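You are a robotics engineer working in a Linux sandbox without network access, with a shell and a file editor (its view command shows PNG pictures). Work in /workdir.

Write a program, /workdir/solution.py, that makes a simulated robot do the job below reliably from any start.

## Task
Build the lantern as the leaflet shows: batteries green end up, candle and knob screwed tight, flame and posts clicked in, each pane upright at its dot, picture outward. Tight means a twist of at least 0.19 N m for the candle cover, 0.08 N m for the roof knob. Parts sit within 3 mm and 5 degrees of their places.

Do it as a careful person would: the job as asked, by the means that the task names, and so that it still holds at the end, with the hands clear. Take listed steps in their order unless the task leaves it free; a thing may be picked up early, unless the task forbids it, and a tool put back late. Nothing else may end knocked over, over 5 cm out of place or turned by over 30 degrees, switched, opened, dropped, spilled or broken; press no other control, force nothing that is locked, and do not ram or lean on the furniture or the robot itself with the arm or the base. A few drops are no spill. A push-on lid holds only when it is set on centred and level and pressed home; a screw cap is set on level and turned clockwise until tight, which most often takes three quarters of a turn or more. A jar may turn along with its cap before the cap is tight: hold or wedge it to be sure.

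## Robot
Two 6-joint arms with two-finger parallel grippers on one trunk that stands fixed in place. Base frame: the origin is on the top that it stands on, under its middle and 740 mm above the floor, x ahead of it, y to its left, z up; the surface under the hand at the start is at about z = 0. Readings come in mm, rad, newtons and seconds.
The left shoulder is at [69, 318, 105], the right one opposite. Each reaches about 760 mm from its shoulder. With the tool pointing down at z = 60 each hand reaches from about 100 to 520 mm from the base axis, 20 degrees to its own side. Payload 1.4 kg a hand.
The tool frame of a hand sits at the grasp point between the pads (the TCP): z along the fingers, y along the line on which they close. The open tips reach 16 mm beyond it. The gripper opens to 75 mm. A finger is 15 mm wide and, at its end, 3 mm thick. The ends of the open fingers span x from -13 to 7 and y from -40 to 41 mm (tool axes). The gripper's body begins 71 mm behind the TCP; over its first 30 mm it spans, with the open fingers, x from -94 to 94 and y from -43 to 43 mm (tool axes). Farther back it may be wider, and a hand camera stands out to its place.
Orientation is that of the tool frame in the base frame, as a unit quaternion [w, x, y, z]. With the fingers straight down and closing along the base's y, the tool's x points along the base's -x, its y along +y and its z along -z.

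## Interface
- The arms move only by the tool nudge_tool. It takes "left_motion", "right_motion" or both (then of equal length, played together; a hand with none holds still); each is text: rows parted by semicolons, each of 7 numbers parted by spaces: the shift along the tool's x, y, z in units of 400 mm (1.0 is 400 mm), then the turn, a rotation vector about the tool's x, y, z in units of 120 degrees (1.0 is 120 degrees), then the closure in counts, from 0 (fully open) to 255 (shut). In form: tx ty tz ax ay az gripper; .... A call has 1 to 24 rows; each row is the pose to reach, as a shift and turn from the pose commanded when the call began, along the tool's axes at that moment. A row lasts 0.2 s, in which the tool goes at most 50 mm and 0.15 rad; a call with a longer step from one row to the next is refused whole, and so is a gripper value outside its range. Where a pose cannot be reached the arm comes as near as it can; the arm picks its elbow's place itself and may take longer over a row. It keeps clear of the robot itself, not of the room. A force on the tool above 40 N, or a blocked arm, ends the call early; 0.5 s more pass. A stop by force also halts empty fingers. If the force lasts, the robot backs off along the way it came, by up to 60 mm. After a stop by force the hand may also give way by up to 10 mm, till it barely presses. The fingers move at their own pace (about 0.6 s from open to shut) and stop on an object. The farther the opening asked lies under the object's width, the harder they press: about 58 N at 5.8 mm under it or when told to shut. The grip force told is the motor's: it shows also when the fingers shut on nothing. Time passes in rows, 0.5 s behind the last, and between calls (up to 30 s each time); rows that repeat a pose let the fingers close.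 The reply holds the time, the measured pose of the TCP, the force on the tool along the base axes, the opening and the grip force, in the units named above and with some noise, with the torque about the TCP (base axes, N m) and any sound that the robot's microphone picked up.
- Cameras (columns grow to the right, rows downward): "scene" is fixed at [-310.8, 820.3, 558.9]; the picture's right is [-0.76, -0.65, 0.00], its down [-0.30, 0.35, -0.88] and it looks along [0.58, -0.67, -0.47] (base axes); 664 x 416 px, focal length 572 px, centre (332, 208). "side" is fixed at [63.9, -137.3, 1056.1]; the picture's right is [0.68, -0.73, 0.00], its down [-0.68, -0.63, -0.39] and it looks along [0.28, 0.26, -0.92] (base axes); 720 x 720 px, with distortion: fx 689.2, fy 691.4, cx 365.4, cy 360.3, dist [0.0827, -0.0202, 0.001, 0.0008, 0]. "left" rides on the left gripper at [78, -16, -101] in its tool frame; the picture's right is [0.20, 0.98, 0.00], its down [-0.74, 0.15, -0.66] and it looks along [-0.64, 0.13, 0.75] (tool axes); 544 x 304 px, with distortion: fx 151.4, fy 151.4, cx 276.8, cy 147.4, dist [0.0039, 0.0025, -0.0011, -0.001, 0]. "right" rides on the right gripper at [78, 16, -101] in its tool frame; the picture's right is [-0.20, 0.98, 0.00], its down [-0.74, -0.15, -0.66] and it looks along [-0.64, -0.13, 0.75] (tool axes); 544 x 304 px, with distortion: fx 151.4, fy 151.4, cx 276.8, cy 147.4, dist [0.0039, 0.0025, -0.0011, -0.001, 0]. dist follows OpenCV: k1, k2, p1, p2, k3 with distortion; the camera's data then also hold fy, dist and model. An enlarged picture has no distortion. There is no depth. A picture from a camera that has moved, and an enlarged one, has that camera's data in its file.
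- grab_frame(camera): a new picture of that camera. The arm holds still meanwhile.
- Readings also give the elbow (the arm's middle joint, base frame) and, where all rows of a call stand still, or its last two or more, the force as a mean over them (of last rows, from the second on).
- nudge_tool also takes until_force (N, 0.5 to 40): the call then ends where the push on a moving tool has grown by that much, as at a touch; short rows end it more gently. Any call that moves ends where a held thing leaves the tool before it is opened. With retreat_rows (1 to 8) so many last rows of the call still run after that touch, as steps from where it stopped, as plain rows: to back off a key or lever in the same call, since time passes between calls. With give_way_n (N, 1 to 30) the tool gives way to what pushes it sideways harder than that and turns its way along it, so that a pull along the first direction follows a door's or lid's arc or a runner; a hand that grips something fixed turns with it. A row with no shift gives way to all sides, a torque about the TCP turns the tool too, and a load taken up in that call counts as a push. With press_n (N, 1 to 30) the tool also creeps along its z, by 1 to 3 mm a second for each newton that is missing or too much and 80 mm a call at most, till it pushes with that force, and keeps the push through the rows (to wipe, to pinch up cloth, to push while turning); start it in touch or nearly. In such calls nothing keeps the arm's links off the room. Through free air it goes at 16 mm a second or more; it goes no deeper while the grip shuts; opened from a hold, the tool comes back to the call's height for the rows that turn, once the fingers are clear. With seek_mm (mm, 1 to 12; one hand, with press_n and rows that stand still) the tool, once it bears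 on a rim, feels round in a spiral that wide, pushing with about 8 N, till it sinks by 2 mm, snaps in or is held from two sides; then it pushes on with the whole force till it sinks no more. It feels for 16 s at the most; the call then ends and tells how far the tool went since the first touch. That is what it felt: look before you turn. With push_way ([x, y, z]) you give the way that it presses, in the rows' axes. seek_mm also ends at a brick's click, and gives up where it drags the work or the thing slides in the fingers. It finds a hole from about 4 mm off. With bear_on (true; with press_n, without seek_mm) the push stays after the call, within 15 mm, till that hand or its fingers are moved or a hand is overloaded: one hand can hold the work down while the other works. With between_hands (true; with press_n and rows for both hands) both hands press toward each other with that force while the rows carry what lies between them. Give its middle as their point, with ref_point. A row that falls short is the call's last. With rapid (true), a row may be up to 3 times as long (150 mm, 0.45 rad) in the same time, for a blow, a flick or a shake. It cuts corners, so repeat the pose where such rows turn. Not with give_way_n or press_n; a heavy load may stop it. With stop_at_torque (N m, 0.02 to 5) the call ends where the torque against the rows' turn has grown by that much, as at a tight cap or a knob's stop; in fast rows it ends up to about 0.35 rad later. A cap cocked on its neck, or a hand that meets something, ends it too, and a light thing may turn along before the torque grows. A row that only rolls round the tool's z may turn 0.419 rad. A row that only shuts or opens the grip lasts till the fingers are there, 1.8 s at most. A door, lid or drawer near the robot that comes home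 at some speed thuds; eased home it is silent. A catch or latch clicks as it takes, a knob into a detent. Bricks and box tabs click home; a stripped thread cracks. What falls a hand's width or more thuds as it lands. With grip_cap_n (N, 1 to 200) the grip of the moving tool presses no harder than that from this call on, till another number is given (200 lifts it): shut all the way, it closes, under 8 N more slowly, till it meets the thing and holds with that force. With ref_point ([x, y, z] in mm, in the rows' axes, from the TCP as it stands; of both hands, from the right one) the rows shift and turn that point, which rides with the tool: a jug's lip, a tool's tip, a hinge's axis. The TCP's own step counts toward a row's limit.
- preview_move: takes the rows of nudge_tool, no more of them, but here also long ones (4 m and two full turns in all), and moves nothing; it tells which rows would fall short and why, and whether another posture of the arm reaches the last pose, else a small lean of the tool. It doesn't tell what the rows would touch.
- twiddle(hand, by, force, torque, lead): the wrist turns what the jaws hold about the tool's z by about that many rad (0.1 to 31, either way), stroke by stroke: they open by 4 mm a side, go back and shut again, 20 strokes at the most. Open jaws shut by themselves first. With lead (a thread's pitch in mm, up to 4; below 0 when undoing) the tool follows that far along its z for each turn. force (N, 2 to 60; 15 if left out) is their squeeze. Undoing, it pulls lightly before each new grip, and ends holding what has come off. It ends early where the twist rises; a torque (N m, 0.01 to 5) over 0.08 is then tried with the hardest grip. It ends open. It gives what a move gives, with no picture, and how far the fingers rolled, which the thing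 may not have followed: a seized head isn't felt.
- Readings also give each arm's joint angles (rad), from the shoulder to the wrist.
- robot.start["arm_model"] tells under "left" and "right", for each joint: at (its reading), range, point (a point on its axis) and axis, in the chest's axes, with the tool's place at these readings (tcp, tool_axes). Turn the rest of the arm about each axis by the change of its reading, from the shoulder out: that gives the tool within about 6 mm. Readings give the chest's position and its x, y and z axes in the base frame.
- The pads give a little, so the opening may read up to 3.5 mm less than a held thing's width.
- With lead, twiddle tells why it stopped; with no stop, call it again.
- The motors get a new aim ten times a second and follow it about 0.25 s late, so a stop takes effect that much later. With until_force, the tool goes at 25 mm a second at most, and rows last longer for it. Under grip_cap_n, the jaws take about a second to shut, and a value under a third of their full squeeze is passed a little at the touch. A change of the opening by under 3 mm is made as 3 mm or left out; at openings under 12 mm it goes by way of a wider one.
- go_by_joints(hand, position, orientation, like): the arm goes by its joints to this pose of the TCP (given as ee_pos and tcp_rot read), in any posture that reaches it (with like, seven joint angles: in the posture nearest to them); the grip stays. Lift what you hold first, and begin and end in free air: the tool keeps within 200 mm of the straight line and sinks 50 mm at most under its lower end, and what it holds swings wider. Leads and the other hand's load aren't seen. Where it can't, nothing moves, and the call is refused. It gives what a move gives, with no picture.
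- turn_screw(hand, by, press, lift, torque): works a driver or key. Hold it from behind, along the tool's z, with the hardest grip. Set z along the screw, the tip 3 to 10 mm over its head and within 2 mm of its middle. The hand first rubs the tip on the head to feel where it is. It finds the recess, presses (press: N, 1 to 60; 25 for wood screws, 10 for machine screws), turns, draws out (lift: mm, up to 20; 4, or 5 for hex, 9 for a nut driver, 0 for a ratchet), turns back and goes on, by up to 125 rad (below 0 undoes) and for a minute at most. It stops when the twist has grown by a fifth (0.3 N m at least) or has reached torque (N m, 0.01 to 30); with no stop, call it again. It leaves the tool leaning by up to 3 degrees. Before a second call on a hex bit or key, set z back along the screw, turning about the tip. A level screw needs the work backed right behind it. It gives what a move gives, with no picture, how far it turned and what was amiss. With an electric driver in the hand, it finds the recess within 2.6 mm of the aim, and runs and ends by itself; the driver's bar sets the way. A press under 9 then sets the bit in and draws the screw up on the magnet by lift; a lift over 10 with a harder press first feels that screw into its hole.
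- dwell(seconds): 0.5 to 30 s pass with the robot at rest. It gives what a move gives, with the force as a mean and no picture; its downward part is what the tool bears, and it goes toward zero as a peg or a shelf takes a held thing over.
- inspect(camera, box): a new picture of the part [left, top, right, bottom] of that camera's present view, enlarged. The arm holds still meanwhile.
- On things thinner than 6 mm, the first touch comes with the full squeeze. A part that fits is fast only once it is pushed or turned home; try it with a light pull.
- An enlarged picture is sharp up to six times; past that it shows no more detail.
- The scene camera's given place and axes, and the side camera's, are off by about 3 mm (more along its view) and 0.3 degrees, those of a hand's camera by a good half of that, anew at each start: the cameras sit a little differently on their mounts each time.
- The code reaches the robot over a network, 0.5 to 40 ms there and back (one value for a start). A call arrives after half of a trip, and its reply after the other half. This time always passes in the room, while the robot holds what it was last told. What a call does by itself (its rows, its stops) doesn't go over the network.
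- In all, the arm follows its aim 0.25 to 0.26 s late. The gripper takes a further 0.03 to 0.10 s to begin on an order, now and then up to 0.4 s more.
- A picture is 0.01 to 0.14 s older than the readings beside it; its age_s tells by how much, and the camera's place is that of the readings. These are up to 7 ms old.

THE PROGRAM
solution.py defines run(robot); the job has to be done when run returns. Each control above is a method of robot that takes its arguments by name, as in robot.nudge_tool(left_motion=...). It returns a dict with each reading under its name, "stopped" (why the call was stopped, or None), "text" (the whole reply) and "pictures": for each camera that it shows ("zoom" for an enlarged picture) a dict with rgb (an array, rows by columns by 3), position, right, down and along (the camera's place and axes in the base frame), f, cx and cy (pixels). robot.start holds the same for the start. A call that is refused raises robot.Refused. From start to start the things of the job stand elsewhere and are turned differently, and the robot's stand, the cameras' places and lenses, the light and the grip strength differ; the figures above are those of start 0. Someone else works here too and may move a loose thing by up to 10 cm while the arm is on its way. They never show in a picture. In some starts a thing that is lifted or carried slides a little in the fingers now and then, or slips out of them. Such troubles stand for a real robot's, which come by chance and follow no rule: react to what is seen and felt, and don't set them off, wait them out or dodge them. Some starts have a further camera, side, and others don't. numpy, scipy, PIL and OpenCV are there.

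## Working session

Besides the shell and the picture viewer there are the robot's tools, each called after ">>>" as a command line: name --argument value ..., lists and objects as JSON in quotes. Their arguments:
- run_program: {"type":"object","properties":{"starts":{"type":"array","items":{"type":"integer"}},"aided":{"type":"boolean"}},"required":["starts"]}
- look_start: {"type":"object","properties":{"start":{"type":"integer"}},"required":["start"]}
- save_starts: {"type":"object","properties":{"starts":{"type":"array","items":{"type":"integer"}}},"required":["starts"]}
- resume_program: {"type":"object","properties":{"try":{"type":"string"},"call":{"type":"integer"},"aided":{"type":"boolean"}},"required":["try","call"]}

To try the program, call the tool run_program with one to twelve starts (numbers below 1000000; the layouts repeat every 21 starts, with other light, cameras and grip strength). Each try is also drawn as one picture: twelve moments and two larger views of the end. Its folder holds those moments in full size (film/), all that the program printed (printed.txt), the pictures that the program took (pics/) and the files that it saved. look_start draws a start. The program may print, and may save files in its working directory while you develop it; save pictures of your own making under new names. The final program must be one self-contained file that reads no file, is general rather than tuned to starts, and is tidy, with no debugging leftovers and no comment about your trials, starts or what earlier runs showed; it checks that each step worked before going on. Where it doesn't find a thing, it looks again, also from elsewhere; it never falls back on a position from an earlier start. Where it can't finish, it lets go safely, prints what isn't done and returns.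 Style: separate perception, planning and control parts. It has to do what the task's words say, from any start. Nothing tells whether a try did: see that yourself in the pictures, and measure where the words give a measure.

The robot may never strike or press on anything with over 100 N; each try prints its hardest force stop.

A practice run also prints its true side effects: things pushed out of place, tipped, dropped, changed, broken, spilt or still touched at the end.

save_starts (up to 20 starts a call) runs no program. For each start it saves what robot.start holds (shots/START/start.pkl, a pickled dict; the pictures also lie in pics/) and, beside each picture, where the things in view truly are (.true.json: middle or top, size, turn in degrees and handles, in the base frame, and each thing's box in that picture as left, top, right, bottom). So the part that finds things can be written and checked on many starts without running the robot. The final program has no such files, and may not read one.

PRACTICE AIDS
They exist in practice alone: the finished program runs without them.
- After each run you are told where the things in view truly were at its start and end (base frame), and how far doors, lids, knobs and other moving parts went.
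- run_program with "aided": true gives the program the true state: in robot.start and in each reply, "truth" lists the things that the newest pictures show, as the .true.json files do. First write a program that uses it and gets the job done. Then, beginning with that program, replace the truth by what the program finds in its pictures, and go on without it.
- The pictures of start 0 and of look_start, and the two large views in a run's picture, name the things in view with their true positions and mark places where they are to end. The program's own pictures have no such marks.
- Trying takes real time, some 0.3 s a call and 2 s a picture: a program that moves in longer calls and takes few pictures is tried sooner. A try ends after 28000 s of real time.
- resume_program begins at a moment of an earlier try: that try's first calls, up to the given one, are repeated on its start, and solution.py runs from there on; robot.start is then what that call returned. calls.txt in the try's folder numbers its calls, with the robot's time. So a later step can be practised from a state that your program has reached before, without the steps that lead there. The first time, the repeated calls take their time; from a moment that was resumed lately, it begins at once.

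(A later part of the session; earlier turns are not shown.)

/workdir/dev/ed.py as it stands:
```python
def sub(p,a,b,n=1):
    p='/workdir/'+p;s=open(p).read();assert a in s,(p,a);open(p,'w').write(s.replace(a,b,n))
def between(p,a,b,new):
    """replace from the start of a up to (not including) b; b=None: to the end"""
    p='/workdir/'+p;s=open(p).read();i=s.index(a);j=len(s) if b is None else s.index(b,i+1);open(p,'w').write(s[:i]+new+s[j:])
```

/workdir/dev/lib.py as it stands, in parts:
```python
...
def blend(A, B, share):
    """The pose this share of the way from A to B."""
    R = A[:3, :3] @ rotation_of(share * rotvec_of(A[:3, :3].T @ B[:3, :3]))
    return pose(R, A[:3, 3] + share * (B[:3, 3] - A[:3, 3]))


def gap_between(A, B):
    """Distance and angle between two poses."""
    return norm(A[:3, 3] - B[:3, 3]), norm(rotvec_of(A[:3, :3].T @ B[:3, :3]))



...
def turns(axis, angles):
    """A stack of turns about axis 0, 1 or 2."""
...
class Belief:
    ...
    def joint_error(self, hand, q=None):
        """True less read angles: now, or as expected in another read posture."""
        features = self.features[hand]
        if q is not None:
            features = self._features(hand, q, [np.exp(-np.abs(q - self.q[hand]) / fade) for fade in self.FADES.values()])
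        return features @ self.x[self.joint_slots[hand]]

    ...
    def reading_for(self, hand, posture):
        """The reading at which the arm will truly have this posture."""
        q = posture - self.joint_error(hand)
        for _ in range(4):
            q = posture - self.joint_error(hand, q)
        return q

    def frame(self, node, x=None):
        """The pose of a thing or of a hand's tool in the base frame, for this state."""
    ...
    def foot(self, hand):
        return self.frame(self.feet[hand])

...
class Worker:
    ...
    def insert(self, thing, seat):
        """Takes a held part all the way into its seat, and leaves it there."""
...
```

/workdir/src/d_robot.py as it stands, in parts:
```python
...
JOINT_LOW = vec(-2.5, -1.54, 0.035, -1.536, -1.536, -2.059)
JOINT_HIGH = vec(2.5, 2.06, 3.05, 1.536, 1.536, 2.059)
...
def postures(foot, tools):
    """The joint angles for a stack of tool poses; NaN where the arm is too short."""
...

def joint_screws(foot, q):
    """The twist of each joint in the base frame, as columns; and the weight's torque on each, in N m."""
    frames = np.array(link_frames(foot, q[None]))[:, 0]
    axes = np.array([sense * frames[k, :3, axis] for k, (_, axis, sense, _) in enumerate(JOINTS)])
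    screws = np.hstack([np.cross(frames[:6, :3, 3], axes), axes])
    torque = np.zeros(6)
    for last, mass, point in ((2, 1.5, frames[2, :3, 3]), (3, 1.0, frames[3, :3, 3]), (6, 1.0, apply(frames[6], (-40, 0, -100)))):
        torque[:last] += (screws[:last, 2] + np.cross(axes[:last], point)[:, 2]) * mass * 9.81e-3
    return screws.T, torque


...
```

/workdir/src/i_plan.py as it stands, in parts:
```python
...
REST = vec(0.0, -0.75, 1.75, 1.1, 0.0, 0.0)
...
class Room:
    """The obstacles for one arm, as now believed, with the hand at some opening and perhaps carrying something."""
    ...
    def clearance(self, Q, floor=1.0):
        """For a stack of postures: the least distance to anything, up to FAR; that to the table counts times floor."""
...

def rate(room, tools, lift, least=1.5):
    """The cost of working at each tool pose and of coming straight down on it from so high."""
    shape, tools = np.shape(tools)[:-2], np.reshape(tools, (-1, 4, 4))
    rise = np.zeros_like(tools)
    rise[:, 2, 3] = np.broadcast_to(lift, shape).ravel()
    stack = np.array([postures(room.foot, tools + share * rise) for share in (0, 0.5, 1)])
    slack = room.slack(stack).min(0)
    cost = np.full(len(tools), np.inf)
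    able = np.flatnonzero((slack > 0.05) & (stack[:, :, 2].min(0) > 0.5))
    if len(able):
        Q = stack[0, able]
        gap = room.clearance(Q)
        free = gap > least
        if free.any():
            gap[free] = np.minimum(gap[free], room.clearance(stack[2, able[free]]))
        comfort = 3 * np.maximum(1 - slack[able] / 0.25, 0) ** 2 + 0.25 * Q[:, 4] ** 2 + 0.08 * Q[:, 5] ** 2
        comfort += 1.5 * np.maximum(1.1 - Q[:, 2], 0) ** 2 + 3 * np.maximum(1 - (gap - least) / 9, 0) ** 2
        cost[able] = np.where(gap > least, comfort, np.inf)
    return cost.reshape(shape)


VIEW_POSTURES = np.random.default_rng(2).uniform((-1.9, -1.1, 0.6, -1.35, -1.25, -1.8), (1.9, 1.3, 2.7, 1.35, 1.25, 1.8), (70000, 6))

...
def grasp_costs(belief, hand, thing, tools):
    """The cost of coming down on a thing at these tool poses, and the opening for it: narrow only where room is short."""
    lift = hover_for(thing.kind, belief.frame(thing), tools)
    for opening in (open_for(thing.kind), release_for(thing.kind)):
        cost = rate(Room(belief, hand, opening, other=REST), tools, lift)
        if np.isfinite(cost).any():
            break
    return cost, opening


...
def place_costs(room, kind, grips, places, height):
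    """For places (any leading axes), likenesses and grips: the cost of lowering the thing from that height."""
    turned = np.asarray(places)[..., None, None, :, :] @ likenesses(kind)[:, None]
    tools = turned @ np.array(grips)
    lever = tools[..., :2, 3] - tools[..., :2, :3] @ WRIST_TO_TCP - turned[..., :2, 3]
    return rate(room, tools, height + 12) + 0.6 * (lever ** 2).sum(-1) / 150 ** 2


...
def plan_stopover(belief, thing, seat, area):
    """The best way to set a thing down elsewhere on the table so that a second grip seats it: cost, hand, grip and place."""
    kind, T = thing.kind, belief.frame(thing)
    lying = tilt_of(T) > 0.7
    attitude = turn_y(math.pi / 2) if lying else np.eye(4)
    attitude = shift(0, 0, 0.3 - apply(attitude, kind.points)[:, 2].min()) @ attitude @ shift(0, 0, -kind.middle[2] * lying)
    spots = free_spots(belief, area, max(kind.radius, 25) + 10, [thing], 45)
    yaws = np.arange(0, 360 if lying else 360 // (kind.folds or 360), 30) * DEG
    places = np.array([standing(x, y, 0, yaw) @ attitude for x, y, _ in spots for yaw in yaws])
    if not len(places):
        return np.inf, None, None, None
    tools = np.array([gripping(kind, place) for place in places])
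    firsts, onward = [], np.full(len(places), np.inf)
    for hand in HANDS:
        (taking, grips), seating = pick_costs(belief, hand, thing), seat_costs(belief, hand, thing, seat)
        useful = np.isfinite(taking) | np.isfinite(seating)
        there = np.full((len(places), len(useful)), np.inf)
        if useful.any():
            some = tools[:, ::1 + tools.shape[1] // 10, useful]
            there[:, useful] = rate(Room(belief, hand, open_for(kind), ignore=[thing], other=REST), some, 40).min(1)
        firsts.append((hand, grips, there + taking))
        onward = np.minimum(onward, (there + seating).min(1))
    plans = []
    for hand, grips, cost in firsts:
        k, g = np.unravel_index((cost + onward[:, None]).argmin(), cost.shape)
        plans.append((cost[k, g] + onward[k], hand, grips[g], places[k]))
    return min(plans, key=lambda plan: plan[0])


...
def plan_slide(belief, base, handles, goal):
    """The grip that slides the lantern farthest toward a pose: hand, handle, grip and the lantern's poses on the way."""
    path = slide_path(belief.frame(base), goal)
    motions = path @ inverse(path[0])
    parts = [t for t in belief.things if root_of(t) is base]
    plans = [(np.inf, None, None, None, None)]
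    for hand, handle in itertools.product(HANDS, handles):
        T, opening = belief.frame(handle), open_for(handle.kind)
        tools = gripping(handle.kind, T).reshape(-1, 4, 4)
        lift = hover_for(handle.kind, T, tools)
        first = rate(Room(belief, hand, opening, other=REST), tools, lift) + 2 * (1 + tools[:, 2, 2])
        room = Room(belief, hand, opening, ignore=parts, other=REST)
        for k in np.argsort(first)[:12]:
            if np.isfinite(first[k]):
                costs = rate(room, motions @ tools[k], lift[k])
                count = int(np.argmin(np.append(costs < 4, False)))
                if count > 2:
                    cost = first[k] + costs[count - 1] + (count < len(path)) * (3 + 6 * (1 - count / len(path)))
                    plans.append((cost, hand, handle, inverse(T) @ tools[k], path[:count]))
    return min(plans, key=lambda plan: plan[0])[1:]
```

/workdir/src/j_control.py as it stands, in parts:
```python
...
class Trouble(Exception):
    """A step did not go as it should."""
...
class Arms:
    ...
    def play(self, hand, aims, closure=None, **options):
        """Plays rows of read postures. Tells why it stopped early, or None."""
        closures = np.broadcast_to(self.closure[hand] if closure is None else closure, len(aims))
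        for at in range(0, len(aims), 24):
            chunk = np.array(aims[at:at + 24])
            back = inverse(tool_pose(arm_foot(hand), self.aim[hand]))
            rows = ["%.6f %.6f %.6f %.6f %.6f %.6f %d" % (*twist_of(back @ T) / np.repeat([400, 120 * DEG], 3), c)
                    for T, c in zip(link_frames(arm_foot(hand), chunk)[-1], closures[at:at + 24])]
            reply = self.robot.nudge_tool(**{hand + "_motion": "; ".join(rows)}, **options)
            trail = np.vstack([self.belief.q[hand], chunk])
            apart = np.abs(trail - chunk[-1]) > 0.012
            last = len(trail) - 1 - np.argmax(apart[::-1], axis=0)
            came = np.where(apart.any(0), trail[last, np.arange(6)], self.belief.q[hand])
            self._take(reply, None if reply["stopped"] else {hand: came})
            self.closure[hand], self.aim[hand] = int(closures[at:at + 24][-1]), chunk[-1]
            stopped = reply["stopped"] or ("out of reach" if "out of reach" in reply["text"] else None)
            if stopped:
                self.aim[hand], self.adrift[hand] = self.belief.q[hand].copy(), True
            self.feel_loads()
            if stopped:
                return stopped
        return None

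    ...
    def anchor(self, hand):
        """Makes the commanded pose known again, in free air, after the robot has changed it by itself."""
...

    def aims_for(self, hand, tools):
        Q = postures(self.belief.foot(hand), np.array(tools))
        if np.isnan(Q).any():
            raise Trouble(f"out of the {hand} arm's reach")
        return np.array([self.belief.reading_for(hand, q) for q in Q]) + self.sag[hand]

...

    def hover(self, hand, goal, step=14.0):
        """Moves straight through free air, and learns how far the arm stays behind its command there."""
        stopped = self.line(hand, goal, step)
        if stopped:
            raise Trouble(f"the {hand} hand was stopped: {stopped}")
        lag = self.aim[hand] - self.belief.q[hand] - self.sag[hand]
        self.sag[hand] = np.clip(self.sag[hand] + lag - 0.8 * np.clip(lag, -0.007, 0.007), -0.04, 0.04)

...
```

```bash
cd /workdir && grep '^R' runs/031_start127/log.txt | cut -c1-200; cat dev/exp_fric.py | tail -20; cat dev/fr.py dev/fa.py dev/fb.py | head -70
```

```text
R still1 mean [-0.78  0.93  2.81 -0.16 -2.2   5.45] sd [0.   0.02 0.   0.02 0.   0.03]
R still5 mean [-0.78  0.92  2.81 -0.17 -2.21  5.44] sd [0. 0. 0. 0. 0. 0.]
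R gbj still mean [ 0.02  0.4   1.89 -1.56 -5.    4.07] sd [0.01 0.   0.01 0.01 0.04 0.  ]
R nudge1^ mean [-0.22  0.94 -0.59  0.14 -2.21  2.11] sd [0.47 0.34 0.81 0.7  1.95 0.91]
R nudge1v mean [-0.15  0.87  0.69  0.38 -1.66  2.1 ] sd [0.39 0.39 0.63 0.88 2.07 0.75]
R nudge5^ mean [ 0.14  0.73 -1.32  0.92 -1.15 -0.14] sd [0.23 0.22 0.48 0.3  0.64 0.35]
R nudge5v mean [ 0.31  0.6   0.46  1.2  -0.6  -0.34] sd [0.4  0.2  0.77 0.74 1.8  0.45]
R nudge2+4^ mean [-0.16  0.57 -1.45  1.16 -0.52 -0.55] sd [0.54 0.28 0.77 0.78 2.15 0.4 ]
R nudge2+4v mean [-0.05  0.5  -0.33  1.52  0.35 -0.63] sd [0.34 0.2  0.28 0.49 0.9  0.23]
R until^ mean [-0.08  0.63 -1.18  0.91 -1.6   0.13] sd [0.33 0.45 0.61 0.68 1.18 0.77]
R untilv mean [-0.11  0.38  0.04  1.   -0.15 -0.19] sd [0.4  0.28 0.4  0.66 1.21 0.25]
R rapid^ mean [-0.06  0.6  -1.3   0.67 -1.46 -0.04] sd [0.29 0.4  0.72 0.63 1.46 0.52]
R rapidv mean [-0.12  0.62  0.1   1.07 -0.04 -0.1 ] sd [0.39 0.21 0.63 0.58 1.56 0.37]
R gbj^ mean [-0.21  0.37 -0.97  0.53 -1.62 -0.78] sd [0.3  0.28 0.32 0.39 0.86 0.42]
R gbjv mean [ 0.14  0.33  0.7   0.61 -1.71 -0.49] sd [0.14 0.49 0.2  0.52 0.56 0.91]
from lib import *
import lib,harness
def run(robot):
    robot=harness.Wrap(robot);b=Belief(robot.start);arms=Arms(robot,b);D=[];rng=np.random.default_rng(0)
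    def play(h,rows,tag):
        a0,q0=arms.aim[h].copy(),b.q[h].copy();arms.play(h,rows);r=arms.reply
        D.append((h,tag,a0,q0,np.array(rows),b.q[h].copy(),r['time_s'],r[h+'_force'],r[h+'_ft_torque']))
    for h in HANDS:
        arms.anchor(h);arms.follow(h,[b.posture(h)-vec(0,.5,0,0,0,0),REST],closure=0)
    for h,Q in (('left',[(-.3,.15,1.6,1.0,.1,.3),(.2,-.3,2.0,.2,.5,-.6)]),('right',[(.6,.3,1.3,1.2,-.2,.5)])):
        for q in map(np.array,Q):
            play(h,arms.paced(h,[arms.aim[h],q]),'far')
            for k in range(36):
                s=(.003,.008,.02,.05)[k%4];a=q+s*rng.standard_normal(6) if k%4==3 else arms.aim[h]+s*rng.standard_normal(6)
                n=(1,1,3,5)[rng.integers(4)] if k%4<3 else 5
                play(h,list(np.linspace(arms.aim[h],a,n+1)[1:]),'small')
                if k%6==5:
                    q0=b.q[h].copy();arms.wait(2.0);D.append((h,'wait',arms.aim[h].copy(),q0,arms.aim[h][None].copy(),b.q[h].copy(),arms.reply['time_s'],0,0))
        play(h,arms.paced(h,[arms.aim[h],REST]),'far')
    pickle.dump(D,open('fric.pkl','wb'))
import pickle,numpy as np,cv2
from lib import *
np.set_printoptions(precision=2,suppress=True,linewidth=200)
D=pickle.load(open('/workdir/runs/019_start0/D.pkl','rb'))
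im=np.full((800,1500,3),255,np.uint8)
for r,h in enumerate(HANDS):
    d=[x for x in D if x[0]==h];A=np.array([x[2] for x in d])*1e3;Q=np.array([x[3] for x in d])*1e3;Q2=np.array([x[4] for x in d])*1e3;n=np.array([x[1] for x in d])
    E=np.array([tool_pose(arm_foot(h),x[4])[:3,3]-x[5] for x in d]);print('fk-pos',E.mean(0),E.std(0))
    E=np.array([tool_pose(arm_foot(h),x[2])[:3,3]-x[5] for x in d]);print('aim-pos',E.mean(0),E.std(0))
    R=Q-A;print('res',R.mean(0),R.std(0),'autocorr',np.array([np.corrcoef(R[1:,j],R[:-1,j])[0,1] for j in range(6)]));print(np.corrcoef(R.T))
    for j in range(6):
        for k in range(1,len(A)):
            c={1:(0,0,255),3:(0,160,0),6:(255,0,0)}[n[k]]
            cv2.circle(im,(int(125+250*j+3*(Q[k,j]-Q[:,j].mean())),int(100+400*r-8*R[k,j])),2,c,-1)
            cv2.circle(im,(int(125+250*j+4*(A[k,j]-A[k-1,j])),int(300+400*r-8*R[k,j])),2,c,-1)
        cv2.line(im,(250*j,0),(250*j,800),(0,0,0))
cv2.imwrite('/workdir/view/fr.png',im)
import pickle,numpy as np,cv2
np.set_printoptions(precision=1,suppress=True,linewidth=200)
rows=[]
for s in (126,127,128):
    D=pickle.load(open(f'/workdir/runs/030_start{s}/fric.pkl','rb'));tiles=[]
    for j in range(6):
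        im=np.full((260,260,3),255,np.uint8);cv2.line(im,(130,0),(130,260),(200,200,200));cv2.line(im,(0,130),(260,130),(200,200,200))
        for t in(-.01,.01): cv2.line(im,(0,int(130-t*6000)),(260,int(130-t*6000)),(230,230,230))
        seg=0
        for h,tag,a0,q0,R,q,*_ in D:
            if tag=='far': seg+=1
            if tag=='small':
                x=R[-1][j]-q0[j];y=R[-1][j]-q[j]
                cv2.circle(im,(int(130+np.clip(x*3000,-128,128)),int(130-y*6000)),2,[(0,0,0),(255,0,0),(0,150,0),(0,0,0),(0,0,255)][seg],-1)
        tiles.append(im)
    rows.append(np.hstack(tiles))
    print(s,'creep in 2 s (mrad)',np.abs([q-q0 for h,tag,a0,q0,R,q,*_ in D if tag=='wait']).mean(0)*1e3)
cv2.imwrite('/workdir/view/a.jpg',np.vstack(rows))
import pickle,numpy as np,sys
sys.path.insert(0,'/workdir/dev');from lib import *
np.set_printoptions(precision=1,suppress=True,linewidth=200)
D=pickle.load(open(f'/workdir/runs/030_start127/fric.pkl','rb'))
for h,tag,a0,q0,R,q,*_ in D[:26]:
    A,Q=tool_pose(arm_foot(h),R[-1]),tool_pose(arm_foot(h),q)
    print(tag[:4],len(R),'da',(R[-1]-a0)*1e3,'dq',(q-q0)*1e3,'lag',(R[-1]-q)*1e3,'mm',A[:3,3]-Q[:3,3])
```

```bash
cd /workdir && dev/lt runs/029_start126 900 | grep -v '^ *\(sight\|hunch\|bearings\|face\|found\)' | cut -c1-900 | head -60
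```

```text
 plan battery 0.06 left 12 [-2.69 0.72 52.29]
 aim [0.57 7.03] aim [0.74 4.49] down [ 0.67 -3.83] push 3 [ 0.63 -0.1 ] False
 DONE middle battery [ 0.36 -0.31]
=== t101 c165 real142 cpu24 middle battery
 plan battery 0.84 right 22 [-1.08 -4.04 51.68]
 aim [2.71 2.3 ] aim [1.6 2.7] down [ 0.27 -5.42] push 3 [ 0.6 -0.1] False
 DONE second battery [ 0.36 -0.39]
=== t130 c200 real178 cpu25 second battery
 plan battery 0.51 right 42 [-6.33 -1.7 49.79]
 aim [0.62 9.17] aim [0.83 5.51] down [ 0.83 -1.03] down [ 0.73 -1.49] aim [ 1.65 -0.5 ]
 jolted battery 0.6444444444444445 0.8571428571428571
 aim [0.54 2.87] down [2.33 2.01] aim [1.42 6.75] aim [1.34 6.68] down [2.59 0.36] aim [1.46 3.31] aim [1. 3.79] down [2.21 0.15] aim [1.3 3.11] aim [1.35 5.6 ] down [1.85 1.06] down [ 1.35 -0.59] aim [1.14 3.28] aim [0.47 3.97] down [ 1.08 -0.38] down [ 1.31 -0.66] aim [0.15 4.78] aim [1.31 5.32] down [ 0.74 -0.54] down [ 0.75 -1.33] aim [0.32 1.77] aim [0.35 2.68] down [ 1.35 -0.6 ] down [ 1.34 -0.68] aim [1.65 3.38] aim [0.58 4.66] down [ 0.36 -2.23] down [ 0.28 -4.98] push 3 [ 0.67 -0.21] False
 DONE third battery [ 0.14 -0.36]
=== t202 c325 real288 cpu29 third battery
 plan candle cover 0.12 left 10 [-0.94 3.5 51.28]
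 aim [0.53 6.34] aim [0.79 4.02] down [ 0.32 -2.79] down [ 0.55 -6.62] aim [1.1 7.75] aim [0.31 4.37] down [ 0.59 -2.63] down [ 0.67 -6.74] screw [2. 1.97 0.01 4.09] screw [1.8 1.69 0.13 3.06] screw [1.1 1.09 0.07 2.7 ] screw [0.5 0.49 0.09 2.5 ] screw [0.5 0.49 0.14 2.27] screw [0.5 0.49 0.02 1.87] screw [0.5 0.49 0.06 1.64] screw [0.5 0.48 0.04 1.41] screw [0.5 0.49 0.1 1.25] screw [0.5 0.49 0.11 1. ] screw [0.2 0.19 0.06 0.91] screw [0.2 0.19 0.08 0.84] screw [0.2 0.19 0.05 0.77] screw [0.2 0.19 0.08 0.7 ] screw [0.2 0.18 0.24 0.64] screw [0.2 0.16 0.24 0.59] screw [0.2 0.15 0.52 0.47] screw [ 0.2 -0. 0.53 0.5 ]
 DONE candle cover [0.08 0.54]
=== t297 c446 real442 cpu33 candle cover
 plan flame 6.85 left 76 [-12.45 0. 18.93]
 detour 7.35 10.16
 jolted flame 0.14583333333333334 0.9375
 aim [1.17 6.32] aim [0.94 3.33]
 jolted flame 0.5384615384615384 0.7272727272727273
 down [0.83 0.23] down [ 1.06 -0.29]
 jolted candle cover 0.20689655172413793 0.6206896551724138
 aim [0.87 0.35] aim [0.53 1.32] down [2. 0.15] down [ 1.93 -0.08] aim [0.16 4.24] aim [0.77 4.92] down [2.04 0.49] aim [0.51 5.92] aim [0.95 4.45] down [1.34 0.49] down [ 1.55 -0.13]
 jolted candle cover 0.20689655172413793 0.6206896551724138
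 aim [1.21 0.93] aim [0.86 4.44] down [0.9 0.03] down [ 1.44 -0.19]
 jolted candle cover 0.6428571428571429 0.9642857142857143
 aim [1.81 5.66]
 jolted flame 0.42857142857142855 0.7727272727272727
 aim [1.07 5.47] down [ 0.66 -0.28] down [ 0.82 -0.44]
 jolted candle cover 0.3103448275862069 0.9
 aim [ 0.82 -0.14] aim [0.97 4.48] down [2.96 0.6 ] aim [0.55 6.75] aim [1.87 6.33] down [0.74 0.64] down [ 0.68 -0.14]
 jolted flame 0.3870967741935484 0.8
 aim [1.02 7.05] aim [2.73 6.1 ] down [0.4 0.16] down [ 0.19 -0.34] push 12 [0.55 4.56] False push 20 [0.74 0.39] True
 DONE flame [0.14 0.45]
=== t382 c579 real581 cpu40 flame
 plan post 0.1 left 12 [ 0. 3.74 101.15]
 aim [1.12 6.72] aim [0.79 3.91] down [ 0.21 -4.02] push 12 [0.29 1.41] False push 20 [0.18 0.24] True
 DONE post 1 [0.18 0.27]
=== t417 c618 real628 cpu42 post 1
 plan post 0.13 left 22 [ 0. 4.23 100.46]
 aim [1.6 7.41] aim [1.14 4.18] down [ 0.75 -2.76] down [ 0.27 -8.19] push 12 [0.12 0.22] True
 DONE post 2 [0.14 0.28]
=== t447 c656 real672 cpu43 post 2
 plan post 0.13 left 22 [ -0. 4.23 100.46]
 aim [1.59 8.06] aim [1.05 5.88] down [ 0.29 -2.76] down [ 0.44 -7.36] push 12 [0.27 0.02] True
 DONE post 3 [0.29 0.19]
=== t478 c694 real720 cpu44 post 3
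 plan post 0.19 left 22 [ -4.23 0. 100.46]
 aim [0.71 6.68] aim [1.26 3.89] down [ 0.28 -3.52] push 12 [0.26 1.73] False push 20 [0.39 0.43] True
 DONE post 4 [0.18 0.42]
=== t514 c733 real775 cpu45 post 4
 plan giraffe pane inf left 16 [-10.24 0. 68.29]
 detour 1.11 inf
 slid [2.57 0.03]
 plan giraffe pane 0.2 left 28 [-1.79 0. 87.4 ]
 aim [0.96 5.1 ] aim [0.88 3.32] down [ 0.37 -4.42] lower [ 0.55 77.38] lower [ 0.41 50.21] lower [ 0.41 22.03] push 3 [0.72 0.37] False
 DONE giraffe pane [ 0.18 -0.13]
```

```bash
cd /workdir && cat > /tmp/e1.py <<'EOF'
import sys;sys.path.insert(0,'/workdir/dev')
from ed import *
# ---- eased postures
sub('src/d_robot.py','''def joint_screws(foot, q):''','''def eased_postures(foot, tools, error):
    """As postures; but where the wrist cannot bend down far enough, the fingers lean outward about the TCP."""
    tools = np.reshape(tools, (-1, 4, 4)).copy()
    Q = postures(foot, tools)
    for _ in range(5):
        excess = np.nan_to_num(Q[:, 3]) - error[3] - JOINT_HIGH[3] + 0.04
        some = excess > 0.002
        if not some.any():
            break
        plane = (foot @ turns(2, Q[some, 0]))[:, :3, :3]
        tools[some, :3, :3] = plane @ turns(1, -excess[some])[:, :3, :3] @ plane.transpose(0, 2, 1) @ tools[some, :3, :3]
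        Q[some] = postures(foot, tools[some])
    return Q


def joint_screws(foot, q):''')
between('src/i_plan.py','def rate(room','VIEW_POSTURES','''def raised(tools, heights):
    tools = np.array(tools)
    tools[..., 2, 3] += heights
    return tools


def rate(room, tools, straight, lift=0.0, least=1.5):
    """The cost of working at each tool pose: the tool has to rise so far straight up, and to the lift with a lean at most."""
    shape, top = np.shape(tools)[:-2], raised(tools, np.maximum(lift, straight))
    stack = np.array([postures(room.foot, raised(tools, share * straight)) for share in (0, 0.5, 1)])
    slack = room.slack(stack).min(0)
    cost = np.full(len(slack), np.inf)
    able = np.flatnonzero((slack > 0.05) & (stack[:, :, 2].min(0) > 0.5))
    if len(able):
        Q, above = stack[0, able], eased_postures(room.foot, top.reshape(-1, 4, 4)[able], room.error)
        gap = np.where(room.slack(above) > 0.02, room.clearance(Q), -np.inf)
        free = gap > least
        if free.any():
            gap[free] = np.minimum(gap[free], room.clearance(above[free]))
        comfort = 2 * np.maximum(1 - slack[able] / 0.25, 0) ** 2 + np.maximum(1 - room.slack(above) / 0.25, 0) ** 2
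        comfort += 0.25 * Q[:, 4] ** 2 + 0.08 * Q[:, 5] ** 2 + 1.5 * np.maximum(1.1 - Q[:, 2], 0) ** 2
        comfort += 3 * np.maximum(1 - (gap - least) / 9, 0) ** 2
        cost[able] = np.where(gap > least, comfort, np.inf)
    return cost.reshape(shape)


''')
sub('src/i_plan.py','cost = rate(Room(belief, hand, opening, other=REST), tools, lift)','cost = rate(Room(belief, hand, opening, other=REST), tools, 16, lift)')
sub('src/i_plan.py','return rate(room, tools, height + 12) + 0.6','return rate(room, tools, height + 7, max(height + 14, 36)) + 0.6')
sub('src/i_plan.py','other=REST), some, 40).min(1)','other=REST), some, 16, 40).min(1)')
sub('src/i_plan.py','other=REST), tools, lift) + 2 * (1 + tools[:, 2, 2])','other=REST), tools, 16, lift) + 2 * (1 + tools[:, 2, 2])')
sub('src/i_plan.py','costs = rate(room, motions @ tools[k], lift[k])','costs = rate(room, motions @ tools[k], 16, lift[k])')
# ---- control
sub('src/j_control.py','chunk = np.array(aims[at:at + 24])','chunk = np.clip(aims[at:at + 24], JOINT_LOW + 0.004, JOINT_HIGH - 0.004)')
between('src/j_control.py','    def aims_for(self','    def hover(','''    def postures_for(self, hand, tools):
        Q = eased_postures(self.belief.foot(hand), tools, self.belief.joint_error(hand))
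        if np.isnan(Q).any():
            raise Trouble(f"out of the {hand} arm's reach")
        return Q

    def aims_for(self, hand, tools):
        return np.array([self.belief.reading_for(hand, q) for q in self.postures_for(hand, tools)]) + self.sag[hand]

    def line(self, hand, goal, step=14.0, kept=0.0):
        """Moves the tool straight to a true pose, by so many mm a row; each joint's command keeps up to so much of its lead."""
        self.anchor(hand)
        here = self.belief.frame(hand)
        distance, angle = gap_between(here, goal)
        count = max(1, math.ceil(max(distance / step, angle / 0.1)))
        shares = np.arange(1, count + 1) / count
        aims = self.aims_for(hand, [blend(here, goal, share) for share in shares])
        lead = self.aim[hand] - self.belief.q[hand] - self.sag[hand]
        kept = np.clip(lead, -kept, kept)
        return self.play(hand, aims + kept + (lead - kept) * (1 - shares[:, None]))

    def creep(self, hand, goal, step=1.5):
        """A short, exact move from free air: the joints are taken to lag after it as they do before it."""
        return self.line(hand, goal, step, kept=0.012)

''')
EOF
python3 /tmp/e1.py; sed -n 1,80p src/b_shape.py | grep -n "class Kind" ; grep -n "class Kind" -A22 src/b_shape.py
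```

```text
165:class Kind:
166-    """A sort of thing: its shape, how many turns about z leave it alike (0: any), and its width in a grip.
167-
168-    A hold is a point of it between the pads, which close along its y, and how far that point
169-    lies inside the fingers' outline.
170-    """
171-
172-    def __init__(self, name, shape, folds=1, width=0.0, holds=(), tilts=(0, 12, 22, 32, 42), skin=0.4):
173-        self.name, self.shape, self.folds, self.width, self.skin = name, shape, folds, width, skin
174-        self.holds, self.tilts = holds, tilts
175-        corners = np.vstack([solid.corners for solid in shape.solids])
176-        self.low, self.high = corners.min(0), corners.max(0)
177-        self.middle = (self.low + self.high) / 2
178-        self.corners = box_corners(*zip(self.low, self.high))
179-        self.radius = float(np.linalg.norm(corners[:, :2], axis=1).max())
180-        seams = np.vstack([solid.seams for solid in shape.solids])
181-        share = np.linspace(0, 1, 15)[:, None, None]
182-        points = np.vstack([corners, (seams[:, 0] * share + seams[:, 1] * (1 - share)).reshape(-1, 3)])
183-        self.points = points[np.unique(np.round(points / max(7.0, self.radius / 5)), axis=0, return_index=True)[1]]
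```

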